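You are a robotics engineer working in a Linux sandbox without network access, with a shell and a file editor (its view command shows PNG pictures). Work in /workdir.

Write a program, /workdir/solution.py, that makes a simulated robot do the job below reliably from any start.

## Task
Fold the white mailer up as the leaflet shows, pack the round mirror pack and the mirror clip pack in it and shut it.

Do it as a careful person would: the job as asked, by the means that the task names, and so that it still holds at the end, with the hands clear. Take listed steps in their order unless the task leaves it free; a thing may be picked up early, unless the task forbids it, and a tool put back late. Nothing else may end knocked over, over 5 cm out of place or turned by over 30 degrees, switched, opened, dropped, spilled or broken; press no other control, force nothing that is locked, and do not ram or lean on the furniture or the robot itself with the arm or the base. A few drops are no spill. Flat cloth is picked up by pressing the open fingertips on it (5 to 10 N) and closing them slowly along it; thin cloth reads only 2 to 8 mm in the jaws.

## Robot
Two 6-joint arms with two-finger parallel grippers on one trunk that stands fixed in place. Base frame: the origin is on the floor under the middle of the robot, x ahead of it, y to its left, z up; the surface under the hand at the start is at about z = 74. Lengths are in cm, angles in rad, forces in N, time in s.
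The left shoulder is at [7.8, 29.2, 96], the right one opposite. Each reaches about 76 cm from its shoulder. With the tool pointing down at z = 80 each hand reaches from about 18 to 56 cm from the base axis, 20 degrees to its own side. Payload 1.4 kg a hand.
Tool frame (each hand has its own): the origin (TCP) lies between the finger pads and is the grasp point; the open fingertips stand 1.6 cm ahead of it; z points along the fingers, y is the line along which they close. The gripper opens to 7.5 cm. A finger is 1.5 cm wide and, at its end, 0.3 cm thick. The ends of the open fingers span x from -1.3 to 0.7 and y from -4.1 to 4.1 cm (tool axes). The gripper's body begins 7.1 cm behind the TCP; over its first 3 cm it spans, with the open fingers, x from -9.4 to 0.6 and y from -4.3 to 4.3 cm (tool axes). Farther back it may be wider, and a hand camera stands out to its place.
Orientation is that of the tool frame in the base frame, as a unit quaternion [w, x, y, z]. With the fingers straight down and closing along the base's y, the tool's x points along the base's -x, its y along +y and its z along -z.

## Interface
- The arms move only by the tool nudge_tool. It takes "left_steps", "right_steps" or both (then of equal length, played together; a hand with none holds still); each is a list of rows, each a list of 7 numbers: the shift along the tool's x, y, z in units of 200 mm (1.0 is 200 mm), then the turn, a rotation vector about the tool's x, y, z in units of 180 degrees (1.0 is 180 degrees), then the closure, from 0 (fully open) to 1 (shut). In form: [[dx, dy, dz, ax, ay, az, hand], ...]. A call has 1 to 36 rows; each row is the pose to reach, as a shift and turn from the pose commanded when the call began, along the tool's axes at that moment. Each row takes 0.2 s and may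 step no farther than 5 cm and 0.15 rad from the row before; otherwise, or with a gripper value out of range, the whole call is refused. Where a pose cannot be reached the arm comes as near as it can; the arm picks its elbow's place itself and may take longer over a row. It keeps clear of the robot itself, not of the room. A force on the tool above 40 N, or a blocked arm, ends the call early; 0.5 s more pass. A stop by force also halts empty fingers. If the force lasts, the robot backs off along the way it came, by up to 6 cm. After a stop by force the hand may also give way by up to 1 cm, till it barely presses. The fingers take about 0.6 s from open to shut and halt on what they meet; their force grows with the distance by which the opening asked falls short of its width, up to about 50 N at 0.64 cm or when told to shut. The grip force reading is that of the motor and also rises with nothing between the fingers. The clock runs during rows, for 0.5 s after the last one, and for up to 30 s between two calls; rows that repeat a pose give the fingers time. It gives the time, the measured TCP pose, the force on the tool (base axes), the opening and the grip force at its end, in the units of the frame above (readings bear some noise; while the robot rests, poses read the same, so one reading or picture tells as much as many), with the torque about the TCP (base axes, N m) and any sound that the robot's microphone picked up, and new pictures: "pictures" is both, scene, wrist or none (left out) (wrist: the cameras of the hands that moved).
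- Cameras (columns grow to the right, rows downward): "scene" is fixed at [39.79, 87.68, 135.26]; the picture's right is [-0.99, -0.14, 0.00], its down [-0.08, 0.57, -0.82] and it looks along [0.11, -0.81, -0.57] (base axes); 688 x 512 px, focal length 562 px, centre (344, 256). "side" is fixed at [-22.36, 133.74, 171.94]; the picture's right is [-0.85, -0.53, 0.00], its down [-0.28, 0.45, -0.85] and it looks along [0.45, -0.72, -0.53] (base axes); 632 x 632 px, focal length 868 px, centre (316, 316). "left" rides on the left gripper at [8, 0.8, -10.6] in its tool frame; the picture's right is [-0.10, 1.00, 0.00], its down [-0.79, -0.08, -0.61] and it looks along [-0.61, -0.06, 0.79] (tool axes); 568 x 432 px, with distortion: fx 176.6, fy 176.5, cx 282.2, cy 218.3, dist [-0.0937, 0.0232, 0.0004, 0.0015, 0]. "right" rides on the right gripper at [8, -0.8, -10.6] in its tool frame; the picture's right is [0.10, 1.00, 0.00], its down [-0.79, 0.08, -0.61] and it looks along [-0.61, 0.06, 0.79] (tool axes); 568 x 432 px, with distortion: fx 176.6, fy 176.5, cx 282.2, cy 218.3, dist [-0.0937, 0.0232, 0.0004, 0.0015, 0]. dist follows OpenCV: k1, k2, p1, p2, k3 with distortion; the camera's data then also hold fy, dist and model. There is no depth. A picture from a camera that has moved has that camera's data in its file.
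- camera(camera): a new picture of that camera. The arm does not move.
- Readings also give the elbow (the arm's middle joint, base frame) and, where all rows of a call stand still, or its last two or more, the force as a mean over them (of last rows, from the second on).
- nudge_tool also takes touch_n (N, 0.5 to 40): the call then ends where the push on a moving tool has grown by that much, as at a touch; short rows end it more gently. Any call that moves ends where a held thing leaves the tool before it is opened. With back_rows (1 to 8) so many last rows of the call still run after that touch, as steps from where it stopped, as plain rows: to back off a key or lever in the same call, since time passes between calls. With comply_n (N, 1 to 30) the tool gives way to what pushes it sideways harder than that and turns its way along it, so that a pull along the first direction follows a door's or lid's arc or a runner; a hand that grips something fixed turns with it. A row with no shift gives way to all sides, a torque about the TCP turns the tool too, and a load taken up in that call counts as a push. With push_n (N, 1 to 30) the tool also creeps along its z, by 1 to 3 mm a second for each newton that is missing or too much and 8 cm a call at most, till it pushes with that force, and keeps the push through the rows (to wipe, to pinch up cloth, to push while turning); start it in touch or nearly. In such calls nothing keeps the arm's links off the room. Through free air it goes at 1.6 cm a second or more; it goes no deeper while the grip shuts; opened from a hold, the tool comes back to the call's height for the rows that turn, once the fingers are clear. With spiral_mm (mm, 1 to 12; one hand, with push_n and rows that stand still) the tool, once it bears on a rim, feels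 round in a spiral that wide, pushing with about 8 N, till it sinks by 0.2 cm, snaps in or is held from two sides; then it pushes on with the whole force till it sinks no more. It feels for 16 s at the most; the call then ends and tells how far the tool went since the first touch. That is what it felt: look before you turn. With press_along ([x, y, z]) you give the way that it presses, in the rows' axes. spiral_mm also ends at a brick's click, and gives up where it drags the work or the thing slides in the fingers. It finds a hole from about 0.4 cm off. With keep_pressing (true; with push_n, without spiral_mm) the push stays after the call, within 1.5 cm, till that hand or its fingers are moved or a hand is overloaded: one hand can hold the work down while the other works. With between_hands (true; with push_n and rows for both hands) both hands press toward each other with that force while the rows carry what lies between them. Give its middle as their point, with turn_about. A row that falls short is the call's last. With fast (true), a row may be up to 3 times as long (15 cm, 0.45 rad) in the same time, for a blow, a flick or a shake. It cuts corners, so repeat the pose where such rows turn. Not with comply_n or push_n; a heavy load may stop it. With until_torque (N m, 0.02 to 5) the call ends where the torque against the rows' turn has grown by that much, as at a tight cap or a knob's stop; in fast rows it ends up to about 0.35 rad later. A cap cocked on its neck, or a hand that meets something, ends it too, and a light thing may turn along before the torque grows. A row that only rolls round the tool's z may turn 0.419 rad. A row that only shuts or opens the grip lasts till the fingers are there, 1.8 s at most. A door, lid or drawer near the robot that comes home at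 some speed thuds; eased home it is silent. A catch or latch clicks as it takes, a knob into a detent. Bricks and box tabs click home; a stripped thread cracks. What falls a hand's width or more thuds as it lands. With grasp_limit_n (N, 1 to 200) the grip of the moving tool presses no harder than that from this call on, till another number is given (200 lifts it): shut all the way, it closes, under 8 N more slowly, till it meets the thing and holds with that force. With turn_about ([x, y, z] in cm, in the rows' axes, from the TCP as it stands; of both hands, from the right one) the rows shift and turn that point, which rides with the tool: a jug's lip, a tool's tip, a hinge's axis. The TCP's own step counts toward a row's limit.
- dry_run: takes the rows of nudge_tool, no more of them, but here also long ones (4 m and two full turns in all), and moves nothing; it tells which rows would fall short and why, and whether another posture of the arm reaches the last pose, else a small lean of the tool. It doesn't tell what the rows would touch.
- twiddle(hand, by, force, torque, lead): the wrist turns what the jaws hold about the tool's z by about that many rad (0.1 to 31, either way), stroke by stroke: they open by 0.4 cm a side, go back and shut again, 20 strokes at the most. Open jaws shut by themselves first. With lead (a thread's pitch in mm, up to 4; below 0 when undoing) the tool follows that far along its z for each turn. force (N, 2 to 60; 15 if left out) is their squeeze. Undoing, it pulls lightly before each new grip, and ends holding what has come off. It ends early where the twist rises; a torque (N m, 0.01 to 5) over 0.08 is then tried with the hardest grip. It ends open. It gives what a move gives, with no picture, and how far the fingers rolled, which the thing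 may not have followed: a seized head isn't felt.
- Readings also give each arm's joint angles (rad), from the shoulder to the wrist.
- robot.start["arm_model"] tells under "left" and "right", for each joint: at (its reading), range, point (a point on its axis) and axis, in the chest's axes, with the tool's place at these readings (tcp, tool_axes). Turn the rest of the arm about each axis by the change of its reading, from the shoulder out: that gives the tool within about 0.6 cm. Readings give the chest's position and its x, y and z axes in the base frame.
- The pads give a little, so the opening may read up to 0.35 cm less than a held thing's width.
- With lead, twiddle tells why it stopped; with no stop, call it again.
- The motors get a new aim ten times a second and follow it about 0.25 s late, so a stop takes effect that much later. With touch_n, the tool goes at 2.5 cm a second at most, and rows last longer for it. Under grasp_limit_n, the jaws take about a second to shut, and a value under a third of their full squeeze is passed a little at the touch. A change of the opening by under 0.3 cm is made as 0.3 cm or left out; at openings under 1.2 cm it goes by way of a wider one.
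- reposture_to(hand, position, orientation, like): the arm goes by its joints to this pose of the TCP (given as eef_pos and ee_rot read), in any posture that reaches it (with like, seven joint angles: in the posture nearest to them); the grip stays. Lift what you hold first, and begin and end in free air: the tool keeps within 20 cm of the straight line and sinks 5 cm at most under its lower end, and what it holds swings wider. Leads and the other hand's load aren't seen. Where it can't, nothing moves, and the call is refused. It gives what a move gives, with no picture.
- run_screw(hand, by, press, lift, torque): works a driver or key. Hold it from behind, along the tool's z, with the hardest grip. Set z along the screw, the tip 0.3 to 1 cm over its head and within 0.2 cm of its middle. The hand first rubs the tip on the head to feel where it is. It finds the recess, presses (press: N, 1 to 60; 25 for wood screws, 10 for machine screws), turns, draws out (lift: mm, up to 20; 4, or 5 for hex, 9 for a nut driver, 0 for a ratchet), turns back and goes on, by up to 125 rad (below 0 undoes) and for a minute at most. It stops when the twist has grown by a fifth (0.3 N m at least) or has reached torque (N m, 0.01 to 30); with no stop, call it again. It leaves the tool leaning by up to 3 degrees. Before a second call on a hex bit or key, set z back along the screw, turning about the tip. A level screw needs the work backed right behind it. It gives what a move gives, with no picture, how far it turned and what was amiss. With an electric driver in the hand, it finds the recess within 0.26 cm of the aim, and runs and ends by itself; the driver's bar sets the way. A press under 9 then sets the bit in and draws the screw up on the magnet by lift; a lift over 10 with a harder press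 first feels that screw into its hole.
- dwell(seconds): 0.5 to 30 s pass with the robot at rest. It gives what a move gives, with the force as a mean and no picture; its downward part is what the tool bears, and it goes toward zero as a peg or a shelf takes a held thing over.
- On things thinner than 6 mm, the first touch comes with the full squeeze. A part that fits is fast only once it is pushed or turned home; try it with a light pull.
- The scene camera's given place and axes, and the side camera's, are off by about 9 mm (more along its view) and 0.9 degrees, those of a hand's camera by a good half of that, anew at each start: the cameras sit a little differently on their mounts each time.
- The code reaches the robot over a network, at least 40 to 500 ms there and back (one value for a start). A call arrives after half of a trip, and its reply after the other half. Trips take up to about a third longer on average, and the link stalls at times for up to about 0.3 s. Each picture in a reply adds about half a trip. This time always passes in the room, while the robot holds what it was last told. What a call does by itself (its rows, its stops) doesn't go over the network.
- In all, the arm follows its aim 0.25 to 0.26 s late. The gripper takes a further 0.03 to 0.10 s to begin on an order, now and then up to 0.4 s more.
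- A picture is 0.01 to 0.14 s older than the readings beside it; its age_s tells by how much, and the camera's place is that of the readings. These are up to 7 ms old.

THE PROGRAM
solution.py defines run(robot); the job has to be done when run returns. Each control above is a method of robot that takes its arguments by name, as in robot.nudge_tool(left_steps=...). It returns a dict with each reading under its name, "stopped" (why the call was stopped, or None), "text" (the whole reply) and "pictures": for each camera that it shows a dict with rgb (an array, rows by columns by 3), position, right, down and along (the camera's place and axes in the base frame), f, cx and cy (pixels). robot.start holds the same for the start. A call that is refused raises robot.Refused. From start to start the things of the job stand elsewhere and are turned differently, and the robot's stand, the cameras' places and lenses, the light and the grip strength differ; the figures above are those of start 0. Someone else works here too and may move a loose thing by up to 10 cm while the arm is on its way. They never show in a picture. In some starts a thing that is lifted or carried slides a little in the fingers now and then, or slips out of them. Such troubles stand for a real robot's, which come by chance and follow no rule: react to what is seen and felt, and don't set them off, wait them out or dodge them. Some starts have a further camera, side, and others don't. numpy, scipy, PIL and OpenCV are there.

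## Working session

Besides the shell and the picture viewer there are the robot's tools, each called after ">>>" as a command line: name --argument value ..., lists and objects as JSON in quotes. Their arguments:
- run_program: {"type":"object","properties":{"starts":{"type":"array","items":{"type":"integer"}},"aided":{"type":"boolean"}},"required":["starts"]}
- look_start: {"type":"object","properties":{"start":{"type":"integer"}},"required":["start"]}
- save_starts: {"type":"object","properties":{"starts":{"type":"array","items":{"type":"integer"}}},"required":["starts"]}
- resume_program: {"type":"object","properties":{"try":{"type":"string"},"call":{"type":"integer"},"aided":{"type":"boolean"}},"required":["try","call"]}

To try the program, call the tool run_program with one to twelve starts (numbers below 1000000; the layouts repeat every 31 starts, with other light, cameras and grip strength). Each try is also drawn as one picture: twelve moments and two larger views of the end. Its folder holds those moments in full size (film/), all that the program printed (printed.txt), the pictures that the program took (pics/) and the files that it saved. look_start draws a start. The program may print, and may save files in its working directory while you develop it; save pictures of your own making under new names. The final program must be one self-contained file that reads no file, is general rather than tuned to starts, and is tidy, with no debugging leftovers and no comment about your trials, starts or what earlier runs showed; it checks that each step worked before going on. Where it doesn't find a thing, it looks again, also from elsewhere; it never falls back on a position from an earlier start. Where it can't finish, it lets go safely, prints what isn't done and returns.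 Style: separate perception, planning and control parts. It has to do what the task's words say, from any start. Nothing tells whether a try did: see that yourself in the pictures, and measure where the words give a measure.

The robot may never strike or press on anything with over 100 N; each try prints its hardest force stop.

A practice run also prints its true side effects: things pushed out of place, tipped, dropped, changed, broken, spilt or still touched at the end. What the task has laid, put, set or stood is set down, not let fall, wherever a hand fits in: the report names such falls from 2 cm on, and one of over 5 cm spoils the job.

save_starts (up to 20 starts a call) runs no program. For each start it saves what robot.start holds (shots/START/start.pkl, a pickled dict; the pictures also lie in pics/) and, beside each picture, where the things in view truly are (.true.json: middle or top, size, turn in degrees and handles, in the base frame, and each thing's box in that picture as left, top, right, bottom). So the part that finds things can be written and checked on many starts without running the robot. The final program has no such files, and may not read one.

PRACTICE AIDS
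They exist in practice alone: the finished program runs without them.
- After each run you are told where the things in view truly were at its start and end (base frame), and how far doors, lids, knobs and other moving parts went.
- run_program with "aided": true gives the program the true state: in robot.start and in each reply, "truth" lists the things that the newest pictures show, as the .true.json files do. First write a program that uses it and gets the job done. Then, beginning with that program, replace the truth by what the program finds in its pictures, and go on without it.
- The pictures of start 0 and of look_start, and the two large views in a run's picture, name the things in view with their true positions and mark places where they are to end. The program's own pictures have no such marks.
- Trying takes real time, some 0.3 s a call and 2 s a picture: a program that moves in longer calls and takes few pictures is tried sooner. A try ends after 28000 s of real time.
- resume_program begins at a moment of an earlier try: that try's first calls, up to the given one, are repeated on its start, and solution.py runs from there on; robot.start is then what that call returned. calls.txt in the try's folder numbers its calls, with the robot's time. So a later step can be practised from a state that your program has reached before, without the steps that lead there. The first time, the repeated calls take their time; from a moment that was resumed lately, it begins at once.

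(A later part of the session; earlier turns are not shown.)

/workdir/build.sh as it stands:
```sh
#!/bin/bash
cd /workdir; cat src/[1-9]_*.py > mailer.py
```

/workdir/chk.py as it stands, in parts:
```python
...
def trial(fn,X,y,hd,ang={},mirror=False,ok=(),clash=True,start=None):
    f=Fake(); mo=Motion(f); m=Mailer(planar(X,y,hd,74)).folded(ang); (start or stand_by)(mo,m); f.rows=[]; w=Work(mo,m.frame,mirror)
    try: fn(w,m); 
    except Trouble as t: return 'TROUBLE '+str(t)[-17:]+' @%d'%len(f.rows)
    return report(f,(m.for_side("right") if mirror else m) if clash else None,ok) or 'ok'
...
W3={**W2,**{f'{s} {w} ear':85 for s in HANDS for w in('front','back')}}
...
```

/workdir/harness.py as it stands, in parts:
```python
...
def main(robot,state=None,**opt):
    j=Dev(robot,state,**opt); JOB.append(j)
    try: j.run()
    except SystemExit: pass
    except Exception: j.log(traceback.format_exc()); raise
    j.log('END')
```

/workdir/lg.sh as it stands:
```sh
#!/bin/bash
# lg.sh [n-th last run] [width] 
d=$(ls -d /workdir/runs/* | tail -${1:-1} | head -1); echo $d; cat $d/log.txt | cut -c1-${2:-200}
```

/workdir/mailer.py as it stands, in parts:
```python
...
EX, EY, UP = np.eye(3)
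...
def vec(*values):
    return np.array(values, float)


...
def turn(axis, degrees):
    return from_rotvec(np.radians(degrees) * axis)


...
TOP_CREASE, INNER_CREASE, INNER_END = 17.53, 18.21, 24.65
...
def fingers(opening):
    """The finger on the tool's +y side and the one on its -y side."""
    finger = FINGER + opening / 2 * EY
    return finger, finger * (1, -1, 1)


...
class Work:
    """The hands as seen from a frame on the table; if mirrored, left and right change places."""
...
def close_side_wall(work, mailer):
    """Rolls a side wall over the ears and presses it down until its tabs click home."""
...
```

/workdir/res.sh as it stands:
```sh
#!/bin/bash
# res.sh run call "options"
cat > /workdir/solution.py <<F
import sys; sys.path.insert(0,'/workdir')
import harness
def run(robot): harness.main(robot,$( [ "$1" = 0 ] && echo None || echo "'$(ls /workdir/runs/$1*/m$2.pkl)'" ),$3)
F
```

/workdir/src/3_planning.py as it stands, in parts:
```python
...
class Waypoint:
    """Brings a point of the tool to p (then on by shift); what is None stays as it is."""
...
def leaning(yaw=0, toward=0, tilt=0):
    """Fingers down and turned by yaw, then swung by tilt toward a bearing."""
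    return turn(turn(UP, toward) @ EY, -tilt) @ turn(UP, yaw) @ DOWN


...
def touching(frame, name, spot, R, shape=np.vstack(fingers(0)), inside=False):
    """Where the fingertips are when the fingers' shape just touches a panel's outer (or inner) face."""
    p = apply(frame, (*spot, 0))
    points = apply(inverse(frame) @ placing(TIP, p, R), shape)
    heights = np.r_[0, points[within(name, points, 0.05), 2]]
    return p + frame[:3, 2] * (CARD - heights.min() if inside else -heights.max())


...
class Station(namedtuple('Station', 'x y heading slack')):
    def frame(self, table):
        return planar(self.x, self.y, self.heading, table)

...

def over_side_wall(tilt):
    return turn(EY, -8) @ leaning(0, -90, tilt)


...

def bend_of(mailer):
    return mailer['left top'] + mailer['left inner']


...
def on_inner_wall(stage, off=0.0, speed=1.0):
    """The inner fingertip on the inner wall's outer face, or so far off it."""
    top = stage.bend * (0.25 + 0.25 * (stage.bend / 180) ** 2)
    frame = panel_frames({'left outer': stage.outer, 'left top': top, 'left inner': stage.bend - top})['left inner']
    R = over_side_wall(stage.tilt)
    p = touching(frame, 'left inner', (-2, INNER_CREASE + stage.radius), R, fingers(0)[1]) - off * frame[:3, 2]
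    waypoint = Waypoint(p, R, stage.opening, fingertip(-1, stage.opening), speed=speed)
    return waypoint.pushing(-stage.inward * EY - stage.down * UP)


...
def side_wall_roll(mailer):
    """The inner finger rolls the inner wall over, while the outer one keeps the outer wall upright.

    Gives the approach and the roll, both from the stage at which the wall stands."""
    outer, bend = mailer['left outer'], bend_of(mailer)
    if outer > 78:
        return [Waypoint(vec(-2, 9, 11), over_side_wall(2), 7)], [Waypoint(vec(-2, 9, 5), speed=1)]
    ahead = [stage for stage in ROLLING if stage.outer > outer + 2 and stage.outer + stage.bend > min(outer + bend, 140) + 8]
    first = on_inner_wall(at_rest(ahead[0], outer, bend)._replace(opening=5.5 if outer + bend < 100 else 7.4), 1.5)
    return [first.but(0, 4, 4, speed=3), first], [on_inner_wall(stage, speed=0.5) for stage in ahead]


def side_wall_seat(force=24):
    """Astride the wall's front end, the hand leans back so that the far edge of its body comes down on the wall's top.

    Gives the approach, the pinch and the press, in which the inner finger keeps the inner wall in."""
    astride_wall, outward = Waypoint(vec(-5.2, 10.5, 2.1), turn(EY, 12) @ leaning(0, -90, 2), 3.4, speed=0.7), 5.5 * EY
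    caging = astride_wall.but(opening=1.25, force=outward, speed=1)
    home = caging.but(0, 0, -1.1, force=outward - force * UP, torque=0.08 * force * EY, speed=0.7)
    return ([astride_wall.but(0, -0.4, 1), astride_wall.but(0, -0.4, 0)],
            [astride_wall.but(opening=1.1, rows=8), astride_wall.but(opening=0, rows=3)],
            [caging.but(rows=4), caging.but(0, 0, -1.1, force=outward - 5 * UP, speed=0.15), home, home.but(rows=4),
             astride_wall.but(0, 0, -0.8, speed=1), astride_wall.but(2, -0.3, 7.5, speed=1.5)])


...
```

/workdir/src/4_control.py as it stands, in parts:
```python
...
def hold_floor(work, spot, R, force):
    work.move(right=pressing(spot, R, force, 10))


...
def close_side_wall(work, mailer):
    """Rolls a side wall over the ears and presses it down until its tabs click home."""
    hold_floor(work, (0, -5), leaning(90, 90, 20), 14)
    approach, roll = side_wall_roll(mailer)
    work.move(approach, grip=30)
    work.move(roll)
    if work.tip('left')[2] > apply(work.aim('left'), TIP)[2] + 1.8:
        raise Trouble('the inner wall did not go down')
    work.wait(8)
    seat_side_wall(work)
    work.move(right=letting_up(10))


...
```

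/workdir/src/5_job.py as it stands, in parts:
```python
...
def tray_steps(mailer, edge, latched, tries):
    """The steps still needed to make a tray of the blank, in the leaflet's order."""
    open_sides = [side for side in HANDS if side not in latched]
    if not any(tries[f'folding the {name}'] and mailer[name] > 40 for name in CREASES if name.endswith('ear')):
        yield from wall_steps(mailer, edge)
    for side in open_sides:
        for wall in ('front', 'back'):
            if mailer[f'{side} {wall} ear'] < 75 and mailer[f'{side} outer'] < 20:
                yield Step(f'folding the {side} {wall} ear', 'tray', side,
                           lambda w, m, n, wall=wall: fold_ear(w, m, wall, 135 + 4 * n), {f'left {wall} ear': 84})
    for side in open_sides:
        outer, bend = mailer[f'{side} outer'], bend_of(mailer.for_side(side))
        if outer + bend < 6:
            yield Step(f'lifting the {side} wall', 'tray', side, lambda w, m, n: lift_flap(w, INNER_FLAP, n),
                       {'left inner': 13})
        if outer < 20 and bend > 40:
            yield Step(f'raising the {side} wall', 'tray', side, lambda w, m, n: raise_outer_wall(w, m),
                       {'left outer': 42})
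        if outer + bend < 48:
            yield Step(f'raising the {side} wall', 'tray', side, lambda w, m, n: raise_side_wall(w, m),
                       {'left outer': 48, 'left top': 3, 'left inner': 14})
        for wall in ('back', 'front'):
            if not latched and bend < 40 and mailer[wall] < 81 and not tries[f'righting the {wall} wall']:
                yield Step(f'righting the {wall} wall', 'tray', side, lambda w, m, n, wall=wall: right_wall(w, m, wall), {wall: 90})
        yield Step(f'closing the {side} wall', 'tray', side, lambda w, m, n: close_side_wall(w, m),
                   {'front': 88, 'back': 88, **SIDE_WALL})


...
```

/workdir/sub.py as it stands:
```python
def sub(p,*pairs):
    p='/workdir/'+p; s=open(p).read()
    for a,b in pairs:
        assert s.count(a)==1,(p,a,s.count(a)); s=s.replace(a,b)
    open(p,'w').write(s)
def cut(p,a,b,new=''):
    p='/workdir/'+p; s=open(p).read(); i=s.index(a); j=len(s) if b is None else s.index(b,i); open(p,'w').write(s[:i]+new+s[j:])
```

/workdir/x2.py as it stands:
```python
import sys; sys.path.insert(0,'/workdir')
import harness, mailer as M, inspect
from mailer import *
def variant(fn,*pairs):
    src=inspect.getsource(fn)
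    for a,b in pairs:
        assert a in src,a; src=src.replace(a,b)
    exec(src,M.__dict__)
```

```bash
cd /workdir && cat > solution.py <<'E'
import sys; sys.path.insert(0,'/workdir')
import harness, mailer as M
from x2 import *
variant(M.tray_steps,('mailer[wall] < 81','mailer[wall] < 0'))
def run(robot): harness.main(robot,'/workdir/runs/116_start0/m284.pkl',steps=1,verbose='closing',deep=('side','scene'),no_look=True,skip=True)
E
grep -o " b=[0-9]*\| f=[0-9]*" runs/116_start0/log.txt | tr '\n' ' '
```

```text
 b=90  b=86  f=9  f=95  f=89  f=86  f=82  b=78  b=90  b=86  f=89  b=92 
```

>>> resume_program --try "116_start0" --call 284 --aided true

```text
start 0: the program ran to its end; ended at 869 s after 28 calls; force stops 0; side effects: none; picture: runs/124_start0/film.png
truly, at the start (base frame, cm): white mailer middle [41.4, 7.1, 74.1], turned -116.0 degrees; round mirror pack middle [49.8, 44.1, 75.0], turned -132.0 degrees; white mailer inside top [41.8, 7.0, 74.3], turned -116.0 degrees; mirror clip pack middle [52.3, -24.6, 75.0], turned 171.0 degrees; white mailer right wall top middle [33.5, -8.9, 74.1], turned to 0.0 degrees (shut 90.0, open 0.0); white mailer right inner wall middle [31.9, -12.2, 74.1], turned to 0.0 degrees (shut 90.0, open 0.0); white mailer right outer wall middle [35.1, -5.6, 74.1], turned to 0.0 degrees (shut 90.0, open 0.0); white mailer right front ear middle [26.6, -0.6, 74.1], turned to -0.0 degrees (shut 90.0, open 0.0); white mailer right back ear middle [44.3, -9.3, 74.1], turned to 0.0 degrees (shut 90.0, open 0.0); white mailer front wall middle [32.5, 11.6, 74.1], turned to 0.0 degrees (shut 90.0, open 0.0); white mailer left front ear middle [38.5, 23.6, 74.1], turned to -0.0 degrees (shut 90.0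, open 0.0); white mailer back wall middle [50.4, 2.7, 74.1], turned to -0.0 degrees (shut 90.0, open 0.0); white mailer right lid wing middle [53.9, -12.7, 74.1], turned to 0.0 degrees (shut 90.0, open 0.0); white mailer left outer wall middle [47.7, 19.9, 74.1], turned to 0.0 degrees (shut 90.0, open 0.0); white mailer left wall top middle [49.3, 23.2, 74.1], turned to 0.0 degrees (shut 90.0, open 0.0); white mailer lid middle [59.2, -1.7, 74.1], turned to 0.0 degrees (shut 90.0, open 0.0)
truly, at the end (base frame, cm): white mailer middle [40.7, 0.6, 74.1], turned -90.0 degrees; round mirror pack middle [41.7, 43.8, 75.0], turned -109.0 degrees; white mailer inside top [41.1, 0.6, 74.3], turned -90.0 degrees; mirror clip pack middle [37.2, -42.9, 75.0], turned -158.0 degrees; white mailer left inner wall middle [40.7, 13.4, 82.4], turned to 59.5 degrees (shut 90.0, open 0.0); white mailer left wall top middle [40.7, 15.7, 79.8], turned to 23.3 degrees (shut 90.0, open 0.0); white mailer left front ear middle [36.5, 11.4, 77.8], turned to 83.6 degrees (shut 90.0, open 0.0); white mailer right front ear middle [36.6, -10.2, 77.8], turned to 83.2 degrees (shut 90.0, open 0.0); white mailer right back ear middle [45.2, -10.2, 77.9], turned to 82.4 degrees (shut 90.0, open 0.0); white mailer right lid wing middle [53.2, -11.5, 85.7], turned to 0.0 degrees (shut 90.0, open 0.0); white mailer left outer wall middle [40.7, 13.5, 76.8], turned to 52.3 degrees (shut 90.0, open 0.0); white mailer left back ear middle [45.1, 11.6, 77.9], turned to 82.2 degrees (shut 90.0, open 0.0); white mailer left lid wing middle [52.5, 12.8, 86.2], turned to 17.4 degrees (shut 90.0, open 0.0); white mailer lid middle [53.0, 0.7, 85.6], turned to -29.5 degrees (shut 90.0, open 0.0); white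 mailer front wall middle [33.6, 0.6, 77.4], turned to 81.3 degrees (shut 90.0, open 0.0); white mailer back wall middle [48.1, 0.7, 77.4], turned to 78.2 degrees (shut 90.0, open 0.0)
truly, parts that move: white mailer right wall top turns from 90 (shut) to 0 (open) degrees: 0 at the start, 0 to 0.2 on the way, 0.2 at the end; white mailer right inner wall turns from 90 (shut) to 0 (open) degrees: 0 at the start, -0.1 to 0 on the way, -0.1 at the end; white mailer right outer wall turns from 90 (shut) to 0 (open) degrees: 0 at the start, 0 to 0 on the way, 0 at the end; white mailer right front ear turns from 90 (shut) to 0 (open) degrees: -0 at the start, -0 to 83.2 on the way, 83.2 at the end; white mailer right back ear turns from 90 (shut) to 0 (open) degrees: 0 at the start, 0 to 82.4 on the way, 82.4 at the end; white mailer front wall turns from 90 (shut) to 0 (open) degrees: 0 at the start, 0 to 81.3 on the way, 81.3 at the end; white mailer left front ear turns from 90 (shut) to 0 (open) degrees: -0 at the start, -0 to 95.2 on the way, 83.6 at the end; white mailer back wall turns from 90 (shut) to 0 (open) degrees: -0 at the start, -0 to 78.2 on the way, 78.2 at the end
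Trouble with closing the left wall: the inner wall did not go down
```

```bash
cd /workdir && ./lg.sh 1 200
```

```text
/workdir/runs/124_start0
[284 826] == closing the left wall 
[287 834]     . r [-0.3 -5.1  0.2] err [-0.3 -0.1  0.2] F [ 2.  2. 19.] o 0.0 >>  
[290 839]     . l [-1.6 19.9  5.1] err [ 0.2 -0.   0.1] F [0. 0. 3.] o 5.52 (r [-0.3 -5.1  0.2] [ 1.  0. 20.] ) >>  
[294 850]     . l [-2.   9.3  4.6] err [ 0.  -0.5  2.1] rot [-3.  1.  0.] F [-5.  8. 14.] o 3.02 (r [-0.3 -5.1  0.2] [ 1.  0. 19.] ) >>  b=78 lfe=90 lbe=89 lo=89 lt=29 li=109
[294 850] PRINT Trouble with closing the left wall: the inner wall did not go down
[297 853]     . l [38.4  9.4  3.8] err [ 0.2 -0.2 -0.8] F [-1. -1. -1.] o 7.5 (r [39.9 -4.9  0.2] [ 0.  1. 19.] ) >>  lo=87 lt=32 li=91
[300 856]     . l [37.4 11.1 11.5] err [-0.  -0.1  0.1] F [ 0. -1. -1.] o 7.5 (r [39.9 -4.9  0.2] [-0.  0. 19.] ) >>  lfe=84 lbe=82 lo=52 lt=23 li=60
[303 859]     . l [37.4 11.1 15.1] err [-0.  -0.   0.2] F [-1.  1. -4.] o 7.5 (r [39.9 -4.9  0.2] [ 1.  0. 20.] ) >>  
[306 862]     . l [40.   4.6  0.4] err [ 0.1 -0.2  0.2] F [-0.  0.  5.] o 0.0 >>  
[309 865]     . l [40.1  7.1  7. ] err [ 0.1 -0.1  0.2] F [ 0. -0. -2.] o 0.0 >>  
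[312 868]     . l [40.2  7.1 15.2] err [ 0.3 -0.1  0.4] F [-1. -0. -1.] o 0.0 >>  
[312 868] END
```

```bash
cd /workdir && python - <<'E'
from sub import sub,cut
sub('src/5_job.py',("""            if not latched and bend < 40 and mailer[wall] < 81 and not tries[f'righting the {wall} wall']:""",
"""            if not latched and bend < 40 and mailer[wall] < 87 - 3 * tries[f'righting the {wall} wall']:"""))
E
./build.sh; ./res.sh 116_start0 284 "steps=7,verbose='closing',deep=('side','scene'),skip=True"
```

```text
(no output)
```

>>> resume_program --try "116_start0" --call 284 --aided true

```text
start 0: the program ran to its end; ended at 1154 s after 145 calls; force stops 0; side effects: none; picture: runs/125_start0/film.png
truly, at the start (base frame, cm): white mailer middle [41.4, 7.1, 74.1], turned -116.0 degrees; round mirror pack middle [49.8, 44.1, 75.0], turned -132.0 degrees; white mailer inside top [41.8, 7.0, 74.3], turned -116.0 degrees; mirror clip pack middle [52.3, -24.6, 75.0], turned 171.0 degrees; white mailer right wall top middle [33.5, -8.9, 74.1], turned to 0.0 degrees (shut 90.0, open 0.0); white mailer right inner wall middle [31.9, -12.2, 74.1], turned to 0.0 degrees (shut 90.0, open 0.0); white mailer right outer wall middle [35.1, -5.6, 74.1], turned to 0.0 degrees (shut 90.0, open 0.0); white mailer right front ear middle [26.6, -0.6, 74.1], turned to -0.0 degrees (shut 90.0, open 0.0); white mailer right back ear middle [44.3, -9.3, 74.1], turned to 0.0 degrees (shut 90.0, open 0.0); white mailer front wall middle [32.5, 11.6, 74.1], turned to 0.0 degrees (shut 90.0, open 0.0); white mailer left front ear middle [38.5, 23.6, 74.1], turned to -0.0 degrees (shut 90.0, open 0.0); white mailer back wall middle [50.4, 2.7, 74.1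], turned to -0.0 degrees (shut 90.0, open 0.0); white mailer right lid wing middle [53.9, -12.7, 74.1], turned to 0.0 degrees (shut 90.0, open 0.0); white mailer left outer wall middle [47.7, 19.9, 74.1], turned to 0.0 degrees (shut 90.0, open 0.0); white mailer left wall top middle [49.3, 23.2, 74.1], turned to 0.0 degrees (shut 90.0, open 0.0); white mailer lid middle [59.2, -1.7, 74.1], turned to 0.0 degrees (shut 90.0, open 0.0)
truly, at the end (base frame, cm): white mailer middle [40.9, -0.4, 74.1], turned -88.0 degrees; round mirror pack middle [41.7, 43.8, 75.0], turned -109.0 degrees; white mailer inside top [41.3, -0.3, 74.3], turned -88.0 degrees; mirror clip pack middle [37.2, -42.9, 75.0], turned -158.0 degrees; white mailer right wall top middle [41.2, -10.9, 80.9], turned to 89.7 degrees (shut 90.0, open 0.0); white mailer right outer wall middle [41.2, -11.2, 77.5], turned to 89.6 degrees (shut 90.0, open 0.0); white mailer left wall top middle [40.6, 10.2, 80.9], turned to 87.3 degrees (shut 90.0, open 0.0); white mailer right inner wall middle [41.2, -10.5, 77.6], turned to 89.7 degrees (shut 90.0, open 0.0); white mailer right lid wing middle [51.6, -12.3, 86.4], turned to -1.3 degrees (shut 90.0, open 0.0); white mailer left lid wing middle [50.2, 12.1, 86.8], turned to 16.5 degrees (shut 90.0, open 0.0); white mailer left outer wall middle [40.5, 10.5, 77.5], turned to 89.6 degrees (shut 90.0, open 0.0); white mailer right back ear middle [44.9, -10.7, 77.4], turned to 89.6 degrees (shut 90.0, open 0.0); white mailer left inner wall middle [40.6, 9.8, 77.6], turned to 92.1 degrees (shut 90.0, open 0.0); white mailer left back ear middle [44.3, 10.3, 77.4], turned to 89.6 degrees (shut 90.0, open 0.0); white mailer front wall middle [34.2, -0.6, 77.5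], turned to 89.2 degrees (shut 90.0, open 0.0); white mailer lid middle [51.1, 0.0, 86.3], turned to -31.4 degrees (shut 90.0, open 0.0)
truly, parts that move: white mailer right wall top turns from 90 (shut) to 0 (open) degrees: 0 at the start, -1.5 to 99.6 on the way, 89.7 at the end; white mailer right inner wall turns from 90 (shut) to 0 (open) degrees: 0 at the start, -0.1 to 109.6 on the way, 89.7 at the end; white mailer right outer wall turns from 90 (shut) to 0 (open) degrees: 0 at the start, -0.1 to 90.4 on the way, 89.6 at the end; white mailer right front ear turns from 90 (shut) to 0 (open) degrees: -0 at the start, -0 to 90 on the way, 89.6 at the end; white mailer right back ear turns from 90 (shut) to 0 (open) degrees: 0 at the start, 0 to 90 on the way, 89.6 at the end; white mailer front wall turns from 90 (shut) to 0 (open) degrees: 0 at the start, 0 to 90.5 on the way, 89.2 at the end; white mailer left front ear turns from 90 (shut) to 0 (open) degrees: -0 at the start, -0 to 90 on the way, 89.6 at the end; white mailer back wall turns from 90 (shut) to 0 (open) degrees: -0 at the start, -0 to 88.9 on the way, 88.9 at the end
```

```bash
cd /workdir && ./lg.sh 1 200
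```

```text
/workdir/runs/125_start0
[284 826] == righting the back wall 
[294 843]    (40.2 0.1 0.2) b=89 lo=36 
[294 843] == righting the front wall 
[304 862]    (40.3 -0.1 0.6) f=89 lo=30 
[304 862] == closing the left wall 
[307 872]     . r [-0.3 -5.1  0.2] err [-0.3 -0.1  0.2] F [ 2.  1. 19.] o 0.0 >>  
[310 877]     . l [-1.5 23.2  2.4] err [0.2 0.7 0.8] F [ 2.  8. 10.] o 5.49 (r [-0.3 -5.1  0.2] [ 2.  0. 19.] ) >>  
[314 889]     . l [-1.9  9.7  3.1] err [ 0.1 -0.2  0.6] F [-4.  4.  5.] o 2.21 (r [-0.3 -5.1  0.2] [ 1.  1. 18.] ) >>  f=88 b=85 lfe=90 lbe=90 lo=90 lt=93 li=69
[318 902]     . l [-4.4  9.2  2.3] err [ 0.8 -0.9  0.2] rot [-2. -2.  1.] F [0. 0. 3.] o 3.39 (r [-0.3 -5.2  0.2] [ 1.  0. 19.] ) >>  lo=89 lt=91 li=62
[321 907]     . l [-4.4 10.4  2.4] err [ 0.8 -0.1  0.3] rot [-0. -2. -0.] F [ 8. -4. -0.] o 0.9 (r [-0.2 -5.2  0.2] [ 1.  1. 20.] ) >>  lo=90 lt=69 li=111
[324 911]     . l [-4.4 10.8  2.2] err [0.8 0.3 0.1] rot [ 0. -2.  0.] F [ 3. -6.  5.] o 0.87 (r [-0.2 -5.2  0.2] [ 1.  2. 19.] ) >>  
[325 920]   ! heard: click, click
[328 923]     . l [-3.2 10.1  9.7] err [ 0.  -0.1  0.1] F [-1.  1. -2.] o 3.39 (r [-0.2 -5.2  0.2] [ 0.  0. 19.] ) >>  b=87 lw=16 lt=88 li=92 l=-31
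[331 927]     . r [ 0.1 -4.6 10.3] err [0.1 0.4 0.3] F [-1. -0. -3.] o 0.0 >>  
[336 933]    (40.2 -0.0 0.6) lfe=90 lbe=90 lo=90 lt=90 li=90 
[336 933] == lifting the right wall 
[348 965]    (40.3 -0.1 0.8) ri=10 
[348 965] == raising the right wall 
[359 1009]    (40.3 -0.0 0.9) rfe=85 ro=50 rt=3 ri=16 
[359 1009] == closing the right wall 
[362 1019]     . r [-0.2 -4.9  0.5] err [-0.2  0.1  0.5] F [ 1. -1. 19.] o 0.0 >>  
[365 1024]     . l [-1.7 19.8  5. ] err [ 0.  -0.2  0. ] F [-0.  1.  2.] o 5.49 (r [-0.2 -4.9  0.5] [-0. -1. 20.] ) >>  
[366 1034]   ! stopped in row 36 (right hand): the held thing left the tool; the commanded pose is now the measured one
[366 1034]   STOP stopped in row 36 (right hand): the held thing left the tool; the commanded pose is now the measured one
[370 1037]     . l [-2.1  9.7  3.1] err [-0.1 -0.1  0.5] F [-6.  5.  6.] o 2.27 (r [-0.3 -4.9  0.5] [ 1. -1. 21.] ) >>  rfe=90 rbe=90 ro=90 rt=100 ri=60
[374 1050]     . l [-3.9  9.4  2.2] err [ 1.3 -0.7  0.1] rot [-2. -3.  1.] F [2. 0. 3.] o 3.25 (r [-0.3 -4.9  0.5] [-0. -1. 21.] ) >>  ro=89 rt=98 ri=56
[377 1055]     . l [-4.2 10.6  2.1] err [ 1.   0.1 -0. ] rot [-0. -2. -0.] F [ 9. -4.  0.] o 0.9 (r [-0.3 -4.9  0.5] [ 0. -1. 20.] ) >>  ro=90 rt=71 ri=109
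[380 1059]     . l [-4.1 10.9  2.1] err [ 1.1  0.4 -0. ] rot [ 0. -2.  0.] F [ 8. -8. -2.] o 0.92 (r [-0.3 -4.9  0.5] [-0. -0. 21.] ) >>  
[384 1072]     . l [-3.  10.2  9.7] err [ 0.2 -0.   0.1] F [-2.  1. -3.] o 3.36 (r [-0.3 -4.8  0.5] [ 0. -1. 21.] ) >>  rt=70 ri=108
[387 1076]     . r [-0.1 -4.8  9.9] err [-0.1  0.2 -0.1] F [ 1.  0. -2.] o 0.0 >>  
[394 1084]    (40.4 -0.3 0.9) ro=91 rt=90 ri=90 | TRUE rfe=90 rbe=90 
[394 1084] == closing the right wall 1
[397 1094]     . r [-0.3 -5.   0.5] err [-0.3  0.   0.5] F [ 1.  0. 20.] o 0.0 >>  
[400 1097]     . l [-2.1  8.8 10.9] err [-0.1 -0.2 -0.1] F [-5.  3.  0.] o 7.03 (r [-0.3 -5.   0.5] [ 1. -0. 20.] ) >>  
[403 1100]     . l [-2.3  8.8  5. ] err [-0.3 -0.2 -0. ] F [1. 1. 3.] o 7.03 (r [-0.3 -5.   0.5] [ 0. -0. 20.] ) >>  
[407 1113]     . l [-5.3 10.1  2. ] err [-0.1  0.  -0.1] F [ 1. -1.  2.] o 3.36 (r [-0.3 -5.   0.5] [ 1. -0. 20.] ) >>  
[410 1118]     . l [-5.2 10.6  1.9] err [-0.   0.1 -0.2] F [ 6. -5. -1.] o 0.87 (r [-0.3 -5.   0.5] [ 1.  0. 20.] ) >>  rt=74 ri=106
[413 1122]     . l [-5.3 10.8  1.9] err [-0.1  0.3 -0.2] F [ 2. -7. -2.] o 0.92 (r [-0.3 -4.9  0.5] [ 1. -0. 20.] ) >>  
[414 1132]   ! heard: click, click
[417 1134]     . l [-3.1 10.1  9.7] err [ 0.1 -0.1  0.1] F [-1. -1. -3.] o 3.42 (r [-0.3 -4.9  0.5] [-3. -3. 19.] ) >> (40.2 -0.6 1.4) f=89 b=89 l=-31 rt=90 ri=90
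[420 1138]     . r [-0.  -4.7 10.2] err [-0.   0.3  0.2] F [-0. -1. -3.] o 0.0 >>  
[425 1144]    (40.4 -0.6 1.3) rfe=90 rbe=90 
[427 1149]   pack round  [40.99 43.55 74.  ] 72 true [41.35 43.57 75.  ] 71.0 0
[429 1154] END
```

```bash
cd /workdir && python - <<'E'
from sub import sub,cut
cut('src/3_planning.py','def over_side_wall','def bend_of','''def over_side_wall(tilt, pitch=-8):
    """Jaws across the side wall; the hand leans outward by tilt and toward the lid by pitch."""
    return turn(EY, pitch) @ leaning(0, -90, tilt)


# The angle of the outer wall and the bend between it and the inner wall; the fingertip's x and its distance from the
# inner wall's crease; the tilt and pitch of the hand, its opening, and its push inward and downward.
Stage = namedtuple('Stage', 'outer bend x radius tilt pitch opening inward down')
RAISING = [Stage(*row) for row in (
    (3, 33, -1, 5.2, 50, -8, 0, 2.2, 0),
    (10, 44, -1, 5.2, 50, -8, 0, 2.5, 0),
    (30, 44, -1, 5.2, 50, -8, 0, 2.5, 0.6),
    (50, 42, -1, 5.2, 48, -8, 0, 2.2, 1.2),
    (70, 40, -1, 5.2, 46, -8, 0, 2, 1.5),
    (90, 38, -1, 5.2, 45, -8, 0, 2, 1.8))]
# Only a push close to the wall's narrow top breaks that crease in; farther out, the inner crease alone gives way.
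ROLLING = [Stage(*row) for row in (
    (65, 25, -5, 1.9, 46, 0, 5.5, 2.5, 0),
    (89, 32, -5, 1.9, 43, 4, 6, 4, 1),
    (90, 52, -5, 2, 40, 8, 6.3, 6.5, 3),
    (90, 75, -5, 2.6, 38, 10, 6.3, 5, 4.5),
    (88, 97, -5, 3.8, 31, 12, 5.2, 4, 4),
    (88, 120, -5, 4.8, 22, 12, 4.8, 3, 3.6),
    (88, 142, -5, 4.8, 17, 12, 3.7, 1.5, 2.4),
    (86, 163, -5, 4.6, 10, 12, 2.3, 1.5, 1.3))]


''')
sub('src/3_planning.py',("""    R = over_side_wall(stage.tilt)
    p = touching(frame, 'left inner', (-2, INNER_CREASE + stage.radius), R, fingers(0)[1]) - off * frame[:3, 2]
""","""    R = over_side_wall(stage.tilt, stage.pitch)
    p = touching(frame, 'left inner', (stage.x, INNER_CREASE + stage.radius), R, fingers(0)[1]) - off * frame[:3, 2]
"""),
("[Waypoint(vec(-2, 9, 11), over_side_wall(2), 7)], [Waypoint(vec(-2, 9, 5), speed=1)]","[Waypoint(vec(-5, 9, 11), over_side_wall(2, 12), 7)], [Waypoint(vec(-5, 9, 5), speed=1)]"),
("opening=5.5 if outer + bend < 100","opening=4 if outer + bend < 100"),
("turn(EY, 12) @ leaning(0, -90, 2), 3.4","over_side_wall(2, 12), 3.4"))
sub('src/4_control.py',("hold_floor(work, (0, -5), leaning(90, 90, 20), 14)","hold_floor(work, (-3.2, -5), leaning(90, 90, 20), 14)"))
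sub('src/5_job.py',("if outer + bend < 48:","if outer + bend < 50:"))
E
./build.sh; cat t21.py | head -40; cat chk.py
```

```text
from chk import *
import mailer as M, inspect, chk; chk.APART=6
src=inspect.getsource(M.fold_ear)
for spot,lean in eval(sys.argv[1]):
    print(spot,lean); exec(src.replace('(0, -5.5), leaning(90, 90, 20)',f'{spot}, leaning{lean}'),M.__dict__)
    for P in ((38.1,2.5,5),(38.1,-2.5,-5),(41.5,-2.5,5),(41.5,2.5,-5)):
        print('    ',P,trial(lambda w,m:M.fold_ear(w,m,'front',135),*P,W2,ok=('left front ear',)),'|',trial(lambda w,m:M.fold_ear(w,m,'front',135),*P,{**W2,'right front ear':85,'right back ear':85},mirror=True,ok=('right front ear',)))
"""offline kinematic checker for mailer.py"""
from mailer import *
import pickle,sys
ST=pickle.load(open('/workdir/shots/1/start.pkl','rb'))
APART=3.5
class Fake:
    class Refused(Exception): pass
    def __init__(s):
        s.start=ST; s.rows=[]; s.H={h:Hand(h,ST) for h in HANDS}; s.cmd={h:s.H[h].command for h in HANDS}; s.q={h:s.H[h].q for h in HANDS}; s.op={h:7.5 for h in HANDS}; s.tag=''; s.tq=dict(s.q)
    def reply(s):
        r=dict(text='',stopped=None)
        for h in HANDS:
            C=s.H[h].arm.chain(s.tq[h])[0]; x,y,z,w=Rotation.from_matrix(C[:3,:3]).as_quat(); o=s.op[h]
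            r.update({h+'_eef_pos':C[:3,3],h+'_ee_rot':[w,x,y,z],h+'_joint angles':np.insert(s.tq[h],2,0),h+'_opening':6.2 if abs(o-4.9)<.01 else max(o,.24)})
        return r
    def nudge_tool(s,left_steps=None,right_steps=None,**k):
        base=dict(s.cmd); S={h:x for h,x in zip(HANDS,(left_steps,right_steps)) if x}
        for i in range(len(next(iter(S.values())))):
            for h,x in S.items():
                r=np.array(x[i]); s.cmd[h]=base[h]@pose(from_rotvec(r[3:6]*np.pi),r[:3]*20); s.op[h]=7.5*(1-r[6]); s.q[h]=s.H[h].arm.solve(s.cmd[h],s.q[h],true=False)[0]
            for h in S: s.tq[h]=s.H[h].arm.solve(s.T[h][i],s.tq[h],true=False)[0]
            s.rows.append((dict(s.q),dict(s.op),dict(s.tq),tuple(S),s.tag))
        return s.reply()
    def dwell(s,**k): return s.reply()
    reposture_to=dwell
_play=Motion.play
def play(s,hands,rows,o):
    s.robot.T={h.name:[r.targets[k].pose for r in rows] for k,h in enumerate(hands)}; return _play(s,hands,rows,o)
Motion.play=play
def cloud(arm,h,q,op):
    M,J,_=arm.chain(q); c=.8*SIGN[h]
    cyl=np.array([(-4.4+3.2*np.cos(t),3.2*np.sin(t),z) for t in np.arange(0,6.28,.6) for z in np.arange(-10,-23,-2.)])
    f=fingers(op); G={'f':np.vstack(f)[::2],'body':block((-9.4,.6,-4.3,4.3,-7.1),(-9.4,.6,-4.3,4.3,-10.1),(6,6,2)),'wrist':cyl,
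      'cam':np.r_[block((7,10.5,c-1.4,c+1.4,-10),(7,10.5,c-1.4,c+1.4,-13.5),(2,2,3)),block((-2,8,-.7,.7,-12),(-2,8,-.7,.7,-13.5),(6,2,2))]}
    P=apply(M,np.vstack(list(G.values()))); N=np.concatenate([[n]*len(v) for n,v in G.items()])
    u=J[4]-apply(M,[-4.35,0,-16.7]); u/=np.linalg.norm(u); L=np.r_[np.linspace(J[4],J[4]+3*u,3),np.linspace(J[4],J[3],4),np.linspace(J[3],J[2],10)]
    return np.r_[P,L],np.r_[N,['link']*len(L)],np.r_[np.zeros(len(P)),[3.3]*len(L)],np.linalg.norm(J[3]-J[1])
def pdist(P,A):
    Bv=np.roll(A,-1,0)-A; d=P[:,None,:2]-A; t=np.clip((d*Bv).sum(2)/(Bv*Bv).sum(1),0,1); e=np.linalg.norm(d-t[...,None]*Bv,axis=2).min(1)
    e[((d[...,0]*Bv[:,1]-d[...,1]*Bv[:,0])<0).all(1)]=0
    return np.hypot(e,np.maximum(np.abs(P[:,2]-.15)-.15,0))
def report(f,mailer=None,ok=(),every=2,lim=.7):
    from scipy.spatial.distance import cdist
    out={}; lo=lambda k,v: out.__setitem__(k,min(out.get(k,99),v))
    for q,op,cmd,moved,tag in f.rows[::-every][::-1]:
        C={h:cloud(f.H[h].arm,h,q[h],op[h]) for h in HANDS}
        for h in moved:
            A=f.H[h].arm; m=np.degrees(np.minimum(q[h]-A.low,A.high-q[h])); P,N,r,ext=C[h]
            if m.min()<6: lo(f'{h[0]}J{m.argmin()}',m.min())
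            pl=np.maximum(P[:,0]-r-16.5,P[:,2]-r-85).min()
            if pl<.5: lo(h[0]+'plate',pl)
            P,N,r,ext=cloud(A,h,cmd[h],op[h])
            if ext>49.3: lo(h[0]+'EXT',50-ext)
            tb=(P[:,2]-r-74)[N!='f'].min()
            if tb<1: lo(h[0]+'table',tb)
            m_=tag if isinstance(tag,Mailer) else mailer
            if m_ is not None:
                for n,F in zip(PANELS,world_frames(m_)):
                    if abs(F[2,2])>.999 and abs(F[2,3]-74)<.05: continue
                    d=pdist(apply(inverse(F),P),PANELS[n].outline)-r
                    for k in set(N[d<lim]):
                        if not any(o in n or o==h[0]+k for o in ok if k=='f' or o==h[0]+k): lo(f'{h[0]}{k}:{n}',d[N==k].min())
        a,b=C['left'],C['right']; d=(cdist(a[0][::2],b[0][::2])-a[2][::2,None]-b[2][None,::2]).min()
        if d<APART: lo('apart',d)
    return ' '.join(f'{k}={v:.1f}' for k,v in out.items()).replace('left ','l').replace('right ','r').replace('front ear','fe').replace('back ear','be')
def trial(fn,X,y,hd,ang={},mirror=False,ok=(),clash=True,start=None):
    f=Fake(); mo=Motion(f); m=Mailer(planar(X,y,hd,74)).folded(ang); (start or stand_by)(mo,m); f.rows=[]; w=Work(mo,m.frame,mirror)
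    try: fn(w,m); 
    except Trouble as t: return 'TROUBLE '+str(t)[-17:]+' @%d'%len(f.rows)
    return report(f,(m.for_side("right") if mirror else m) if clash else None,ok) or 'ok'
def stand_by(mo,m):
    w=Work(mo,planar(*m.frame[:2,3],0,74)); w.move(Waypoint(vec(-6,20,17),pointing(0,75),0),Waypoint(vec(-6,-20,17),pointing(0,75),0))
W1={'back':83,'lid':-27,'left wing':15,'left back ear':-41,'right back ear':-41}
W2={**W1,'front':84,'left front ear':-42,'right front ear':-42}
W3={**W2,**{f'{s} {w} ear':85 for s in HANDS for w in('front','back')}}
TRAY={**W3,'front':89,'back':89,**{f'{s} {w}':90 for s in HANDS for w in('outer','top','inner','front ear','back ear')}}
```

```bash
cd /workdir && cat > t27.py <<'E'
from chk import *
import mailer as M, chk; chk.APART=5
M.Work.opening=lambda s,r:0.9
A={**W3,'front':89,'back':88}
for st in ((38,3,17),(52,44,67),(90,70,110)):
    for P in ((38.1,2.5,5),(38.1,-2.5,-5),(41.5,-2.5,5),(41.5,2.5,-5)):
        a={**A,'left outer':st[0],'left top':st[1],'left inner':st[2]}
        print(st,P,trial(lambda w,m:M.close_side_wall(w,m),*P,a,ok=('left outer','left top','left inner','left front ear','left back ear')),'|',trial(lambda w,m:M.close_side_wall(w,m),*P,a,mirror=True,ok=('right outer','right top','right inner','right front ear','right back ear')))
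E
OMP_NUM_THREADS=1 python t27.py 2>&1 | cut -c1-260; ./res.sh 125_start0 304 "steps=5,verbose='closing',deep=('side','scene'),skip=True"
```

```text
(38, 3, 17) (38.1, 2.5, 5) lbody:linner=0.0 lf:front=0.4 llink:lwing=0.2 llink:lid=-0.0 | rbody:rinner=0.0 rf:front=0.4 rlink:rwing=-0.2 rlink:lid=-0.3 rlink:tuck=0.7
(38, 3, 17) (38.1, -2.5, -5) lbody:linner=0.0 lf:front=0.4 llink:lwing=-0.2 llink:lid=-0.3 llink:tuck=0.7 | rbody:rinner=0.0 rf:front=0.4 rlink:rwing=0.2 rlink:lid=-0.1
(38, 3, 17) (41.5, -2.5, 5) lbody:linner=0.0 lf:front=0.4 llink:lwing=0.7 llink:lid=0.2 | rbody:rinner=0.0 rf:front=0.4 rlink:rwing=-0.8 rlink:lid=-0.6 rlink:tuck=0.3
(38, 3, 17) (41.5, 2.5, -5) lbody:linner=0.0 lf:front=0.4 llink:lwing=-0.8 llink:lid=-0.6 llink:tuck=0.3 | rbody:rinner=0.0 rf:front=0.4 rlink:rwing=0.7 rlink:lid=0.2
(52, 44, 67) (38.1, 2.5, 5) lf:front=0.4 llink:lwing=0.2 llink:lid=-0.0 lbody:linner=0.0 | rf:front=0.4 rlink:rwing=-0.2 rlink:lid=-0.3 rbody:rinner=0.0 rlink:tuck=0.7
(52, 44, 67) (38.1, -2.5, -5) lf:front=0.4 llink:lwing=-0.2 llink:lid=-0.3 lbody:linner=0.0 llink:tuck=0.7 | rf:front=0.4 rlink:rwing=0.2 rlink:lid=-0.1 rbody:rinner=0.0
(52, 44, 67) (41.5, -2.5, 5) lf:front=0.4 llink:lwing=0.7 llink:lid=0.2 lbody:linner=0.0 | rf:front=0.4 rlink:rwing=-0.8 rlink:lid=-0.6 rlink:tuck=0.3 rbody:rinner=0.0
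(52, 44, 67) (41.5, 2.5, -5) lf:front=0.4 llink:lwing=-0.8 llink:lid=-0.6 llink:tuck=0.3 lbody:linner=0.0 | rf:front=0.4 rlink:rwing=0.7 rlink:lid=0.2 rbody:rinner=0.0
(90, 70, 110) (38.1, 2.5, 5) lf:front=0.6 llink:lid=-0.0 llink:lwing=0.5 lbody:ltop=0.5 lbody:linner=0.6 | apart=4.6 rf:front=0.6 rlink:lid=-0.3 rlink:rwing=0.1 rbody:rtop=0.5 rbody:rinner=0.6 rlink:tuck=0.7
(90, 70, 110) (38.1, -2.5, -5) apart=4.8 lf:front=0.6 llink:lid=-0.3 llink:lwing=0.1 lbody:ltop=0.5 lbody:linner=0.6 llink:tuck=0.7 | apart=4.9 rf:front=0.6 rlink:lid=-0.1 rlink:rwing=0.5 rbody:rtop=0.5 rbody:rinner=0.6
(90, 70, 110) (41.5, -2.5, 5) apart=5.0 lf:front=0.6 llink:lid=0.2 lbody:ltop=0.5 lbody:linner=0.6 | apart=4.5 rf:front=0.6 rlink:lid=-0.6 rlink:tuck=0.3 rlink:rwing=-0.6 rbody:rtop=0.5 rbody:rinner=0.6
(90, 70, 110) (41.5, 2.5, -5) apart=4.6 lf:front=0.6 llink:lid=-0.6 llink:tuck=0.3 llink:lwing=-0.6 lbody:ltop=0.5 lbody:linner=0.6 | rf:front=0.6 rlink:lid=0.2 rbody:rtop=0.5 rbody:rinner=0.6
```

>>> resume_program --try "125_start0" --call 304 --aided true

```text
start 0: the program ran to its end; ended at 1152 s after 128 calls; force stops 0; side effects: none; picture: runs/126_start0/film.png
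truly, at the start (base frame, cm): white mailer middle [41.4, 7.1, 74.1], turned -116.0 degrees; round mirror pack middle [49.8, 44.1, 75.0], turned -132.0 degrees; white mailer inside top [41.8, 7.0, 74.3], turned -116.0 degrees; mirror clip pack middle [52.3, -24.6, 75.0], turned 171.0 degrees; white mailer right wall top middle [33.5, -8.9, 74.1], turned to 0.0 degrees (shut 90.0, open 0.0); white mailer right inner wall middle [31.9, -12.2, 74.1], turned to 0.0 degrees (shut 90.0, open 0.0); white mailer right outer wall middle [35.1, -5.6, 74.1], turned to 0.0 degrees (shut 90.0, open 0.0); white mailer right front ear middle [26.6, -0.6, 74.1], turned to -0.0 degrees (shut 90.0, open 0.0); white mailer right back ear middle [44.3, -9.3, 74.1], turned to 0.0 degrees (shut 90.0, open 0.0); white mailer front wall middle [32.5, 11.6, 74.1], turned to 0.0 degrees (shut 90.0, open 0.0); white mailer left front ear middle [38.5, 23.6, 74.1], turned to -0.0 degrees (shut 90.0, open 0.0); white mailer back wall middle [50.4, 2.7, 74.1], turned to -0.0 degrees (shut 90.0, open 0.0); white mailer right lid wing middle [53.9, -12.7, 74.1], turned to 0.0 degrees (shut 90.0, open 0.0); white mailer left outer wall middle [47.7, 19.9, 74.1], turned to 0.0 degrees (shut 90.0, open 0.0); white mailer left wall top middle [49.3, 23.2, 74.1], turned to 0.0 degrees (shut 90.0, open 0.0); white mailer lid middle [59.2, -1.7, 74.1], turned to 0.0 degrees (shut 90.0, open 0.0)
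truly, at the end (base frame, cm): white mailer middle [40.9, 0.0, 74.1], turned -89.0 degrees; round mirror pack middle [41.7, 43.8, 75.0], turned -109.0 degrees; white mailer inside top [41.3, 0.0, 74.3], turned -89.0 degrees; mirror clip pack middle [37.2, -42.9, 75.0], turned -158.0 degrees; white mailer right wall top middle [41.1, -10.6, 80.9], turned to 90.2 degrees (shut 90.0, open 0.0); white mailer left wall top middle [40.7, 10.5, 80.9], turned to 87.8 degrees (shut 90.0, open 0.0); white mailer right outer wall middle [41.2, -10.9, 77.5], turned to 89.6 degrees (shut 90.0, open 0.0); white mailer left lid wing middle [50.3, 12.3, 86.8], turned to 17.5 degrees (shut 90.0, open 0.0); white mailer left outer wall middle [40.7, 10.8, 77.5], turned to 89.6 degrees (shut 90.0, open 0.0); white mailer right inner wall middle [41.1, -10.2, 77.5], turned to 89.2 degrees (shut 90.0, open 0.0); white mailer right lid wing middle [51.6, -12.0, 86.4], turned to -1.4 degrees (shut 90.0, open 0.0); white mailer left inner wall middle [40.7, 10.1, 77.6], turned to 91.6 degrees (shut 90.0, open 0.0); white mailer right back ear middle [44.8, -10.5, 77.4], turned to 89.6 degrees (shut 90.0, open 0.0); white mailer left back ear middle [44.4, 10.6, 77.4], turned to 89.6 degrees (shut 90.0, open 0.0); white mailer front wall middle [34.2, -0.2, 77.5], turned to 89.2 degrees (shut 90.0, open 0.0); white mailer lid middle [51.2, 0.2, 86.3], turned to -31.5 degrees (shut 90.0, open 0.0)
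truly, parts that move: white mailer right wall top turns from 90 (shut) to 0 (open) degrees: 0 at the start, -1.2 to 99.6 on the way, 90.2 at the end; white mailer right inner wall turns from 90 (shut) to 0 (open) degrees: 0 at the start, -0.1 to 106.6 on the way, 89.2 at the end; white mailer right outer wall turns from 90 (shut) to 0 (open) degrees: 0 at the start, -0.1 to 90.4 on the way, 89.6 at the end; white mailer right front ear turns from 90 (shut) to 0 (open) degrees: -0 at the start, -0 to 90 on the way, 89.6 at the end; white mailer right back ear turns from 90 (shut) to 0 (open) degrees: 0 at the start, 0 to 90 on the way, 89.6 at the end; white mailer front wall turns from 90 (shut) to 0 (open) degrees: 0 at the start, 0 to 90.5 on the way, 89.2 at the end; white mailer left front ear turns from 90 (shut) to 0 (open) degrees: -0 at the start, -0 to 90 on the way, 89.6 at the end; white mailer back wall turns from 90 (shut) to 0 (open) degrees: -0 at the start, -0 to 89 on the way, 89 at the end
```

```bash
cd /workdir && ./lg.sh 1 200
```

```text
/workdir/runs/126_start0
[304 864] == closing the left wall 
[307 871]     . r [-3.5 -5.1  0.3] err [-0.3 -0.1  0.3] F [ 1.  1. 19.] o 0.0 >>  
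[310 876]     . l [-4.9 21.7  2.2] err [ 0.1 -0.1  0. ] F [1. 1. 3.] o 4.0 (r [-3.5 -5.1  0.3] [-0. -0. 20.] ) >>  
[312 889]   ! stopped in row 10 (left hand): the held thing left the tool; the commanded pose is now the measured one
[312 889]   STOP stopped in row 10 (left hand): the held thing left the tool; the commanded pose is now the measured one
[315 890]     . l [-5.3  9.8  3.4] err [-0.3 -0.1  0.9] F [-1.  0.  1.] o 2.24 (r [-3.5 -5.2  0.2] [-1. -0. 20.] ) >>  f=88 b=85 lfe=90 lbe=90 lo=90 lt=92 li=68
[319 902]     . l [-5.3  9.5  2.3] err [-0.1 -0.6  0.2] F [-0.  1.  2.] o 3.36 (r [-3.5 -5.2  0.2] [-1. -1. 22.] ) >>  lo=89 li=62
[322 908]     . l [-5.  10.5  2.4] err [0.2 0.  0.3] F [ 7. -5.  0.] o 0.87 (r [-3.4 -5.2  0.2] [-1. -1. 21.] ) >>  f=87 lo=90 lt=70 li=110
[325 911]     . l [-5.2 10.8  2.3] err [0.  0.3 0.2] F [-1. -6.  6.] o 0.92 (r [-3.4 -5.2  0.2] [-2. -1. 21.] ) >>  
[329 924]     . l [-3.1 10.1  9.7] err [ 0.1 -0.1  0.1] F [-1.  0. -3.] o 3.39 (r [-3.4 -5.2  0.2] [-0. -1. 21.] ) >>  lt=70 li=107
[332 928]     . r [-3.3 -4.7 10.1] err [-0.1  0.3  0.1] F [-1. -0. -2.] o 0.0 >>  
[339 936]    (40.3 0.0 0.5) lo=90 lt=90 li=90 | TRUE lfe=90 lbe=90 
[339 936] == closing the left wall 1
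[342 946]     . r [-3.5 -5.1  0.2] err [-0.3 -0.1  0.2] F [-1.  1. 19.] o 0.0 >>  
[345 949]     . l [-5.1  8.9 10.9] err [-0.1 -0.1 -0.1] F [-7.  5. -1.] o 7.03 (r [-3.5 -5.2  0.2] [-0. -0. 20.] ) >>  
[348 952]     . l [-5.1  8.8  5. ] err [-0.1 -0.2 -0. ] F [1. 0. 2.] o 7.03 (r [-3.5 -5.2  0.2] [-1.  0. 20.] ) >>  
[352 964]     . l [-5.1 10.1  2.1] err [ 0.1 -0.  -0. ] F [ 0. -0.  2.] o 3.47 (r [-3.5 -5.2  0.2] [-1. -0. 20.] ) >>  
[355 970]     . l [-5.  10.5  2. ] err [ 0.2  0.  -0.1] F [ 7. -4.  1.] o 0.87 (r [-3.4 -5.2  0.2] [-1.  0. 19.] ) >>  f=87 lt=69 li=111
[358 973]     . l [-5.1 10.8  1.9] err [ 0.1  0.3 -0.2] F [ 0. -7.  3.] o 0.87 (r [-3.4 -5.2  0.2] [-0.  0. 20.] ) >>  
[359 982]   ! heard: click, click
[362 985]     . l [-3.2 10.1  9.7] err [ 0.  -0.1  0.1] F [-1.  0. -3.] o 3.44 (r [-3.4 -5.1  0.2] [ 0. -0. 20.] ) >>  f=88 b=88 lt=88 li=91
[365 989]     . r [-3.  -4.5 10.2] err [0.2 0.5 0.2] F [ 0. -1. -3.] o 0.0 >>  
[370 994]    (40.3 0.1 0.5) lfe=90 lbe=90 
[370 994] == lifting the right wall 
[382 1026]    (40.3 -0.1 0.7) ri=9 
[382 1026] == raising the right wall 
[393 1070]    (40.3 0.0 0.8) rfe=87 ro=50 rt=3 ri=16 
[393 1070] == closing the right wall 
[396 1080]     . r [-3.4 -4.9  0.5] err [-0.2  0.1  0.5] F [-0. -1. 19.] o 0.0 >>  
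[399 1085]     . l [-5.  19.3  5.4] err [-0.  -0.  -0.1] F [1. 1. 2.] o 4.0 (r [-3.4 -4.9  0.5] [-0. -1. 21.] ) >>  
[401 1096]   ! stopped in row 3 (right hand): the held thing left the tool; the commanded pose is now the measured one
[401 1096]   STOP stopped in row 3 (right hand): the held thing left the tool; the commanded pose is now the measured one
[404 1097]     . l [-5.3  9.8  3.5] err [-0.3  0.   1. ] F [1. 0. 0.] o 2.24 (r [-3.4 -4.9  0.5] [ 1.  0. 20.] ) >>  rfe=90 rbe=90 ro=90 rt=99 ri=57
[408 1109]     . l [-5.5  9.5  2.1] err [-0.3 -0.6 -0. ] F [-1.  1.  4.] o 3.36 (r [-3.4 -4.9  0.5] [-0. -1. 22.] ) >>  ro=89 rt=98 ri=55
[411 1114]     . l [-5.3 10.7  2.3] err [-0.1  0.2  0.2] F [ 6. -4. -0.] o 0.87 (r [-3.4 -4.9  0.5] [ 1. -1. 22.] ) >>  ro=90 rt=74 ri=107
[414 1118]     . l [-5.4 10.9  2.3] err [-0.2  0.4  0.2] F [ 5. -8. -2.] o 0.92 (r [-3.4 -4.9  0.5] [ 1. -1. 21.] ) >>  
[415 1128]   ! heard: click, click
[418 1131]     . l [-3.1 10.   9.7] err [ 0.1 -0.2  0.1] F [-1.  0. -3.] o 3.42 (r [-3.4 -4.8  0.5] [-0. -1. 22.] ) >> (40.3 -0.3 0.9) f=89 b=89 rt=90 ri=89 l=-32
[421 1134]     . r [-3.3 -4.7 10. ] err [-0.1  0.3 -0. ] F [-1. -1. -3.] o 0.0 >>  
[428 1142]    (40.5 -0.2 1.0) rfe=90 rbe=90 ro=90 rt=90 ri=90 
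[430 1147]   pack round  [41.02 43.56 74.  ] 161 true [41.35 43.57 75.  ] 71.0 0
[432 1152] END
```

```bash
cd /workdir && ./res.sh 125_start0 304 "steps=1,verbose='closing',deep=('side','scene'),skip=True,no_look=True,split=6" && sed -i "s/^def run/import mailer as M\nfrom x2 import *\nvariant(M.close_side_wall,('work.move(roll)','work.move(roll[:4]); work.move(roll[4:])'))\ndef run/" solution.py
```

```text
(no output)
```

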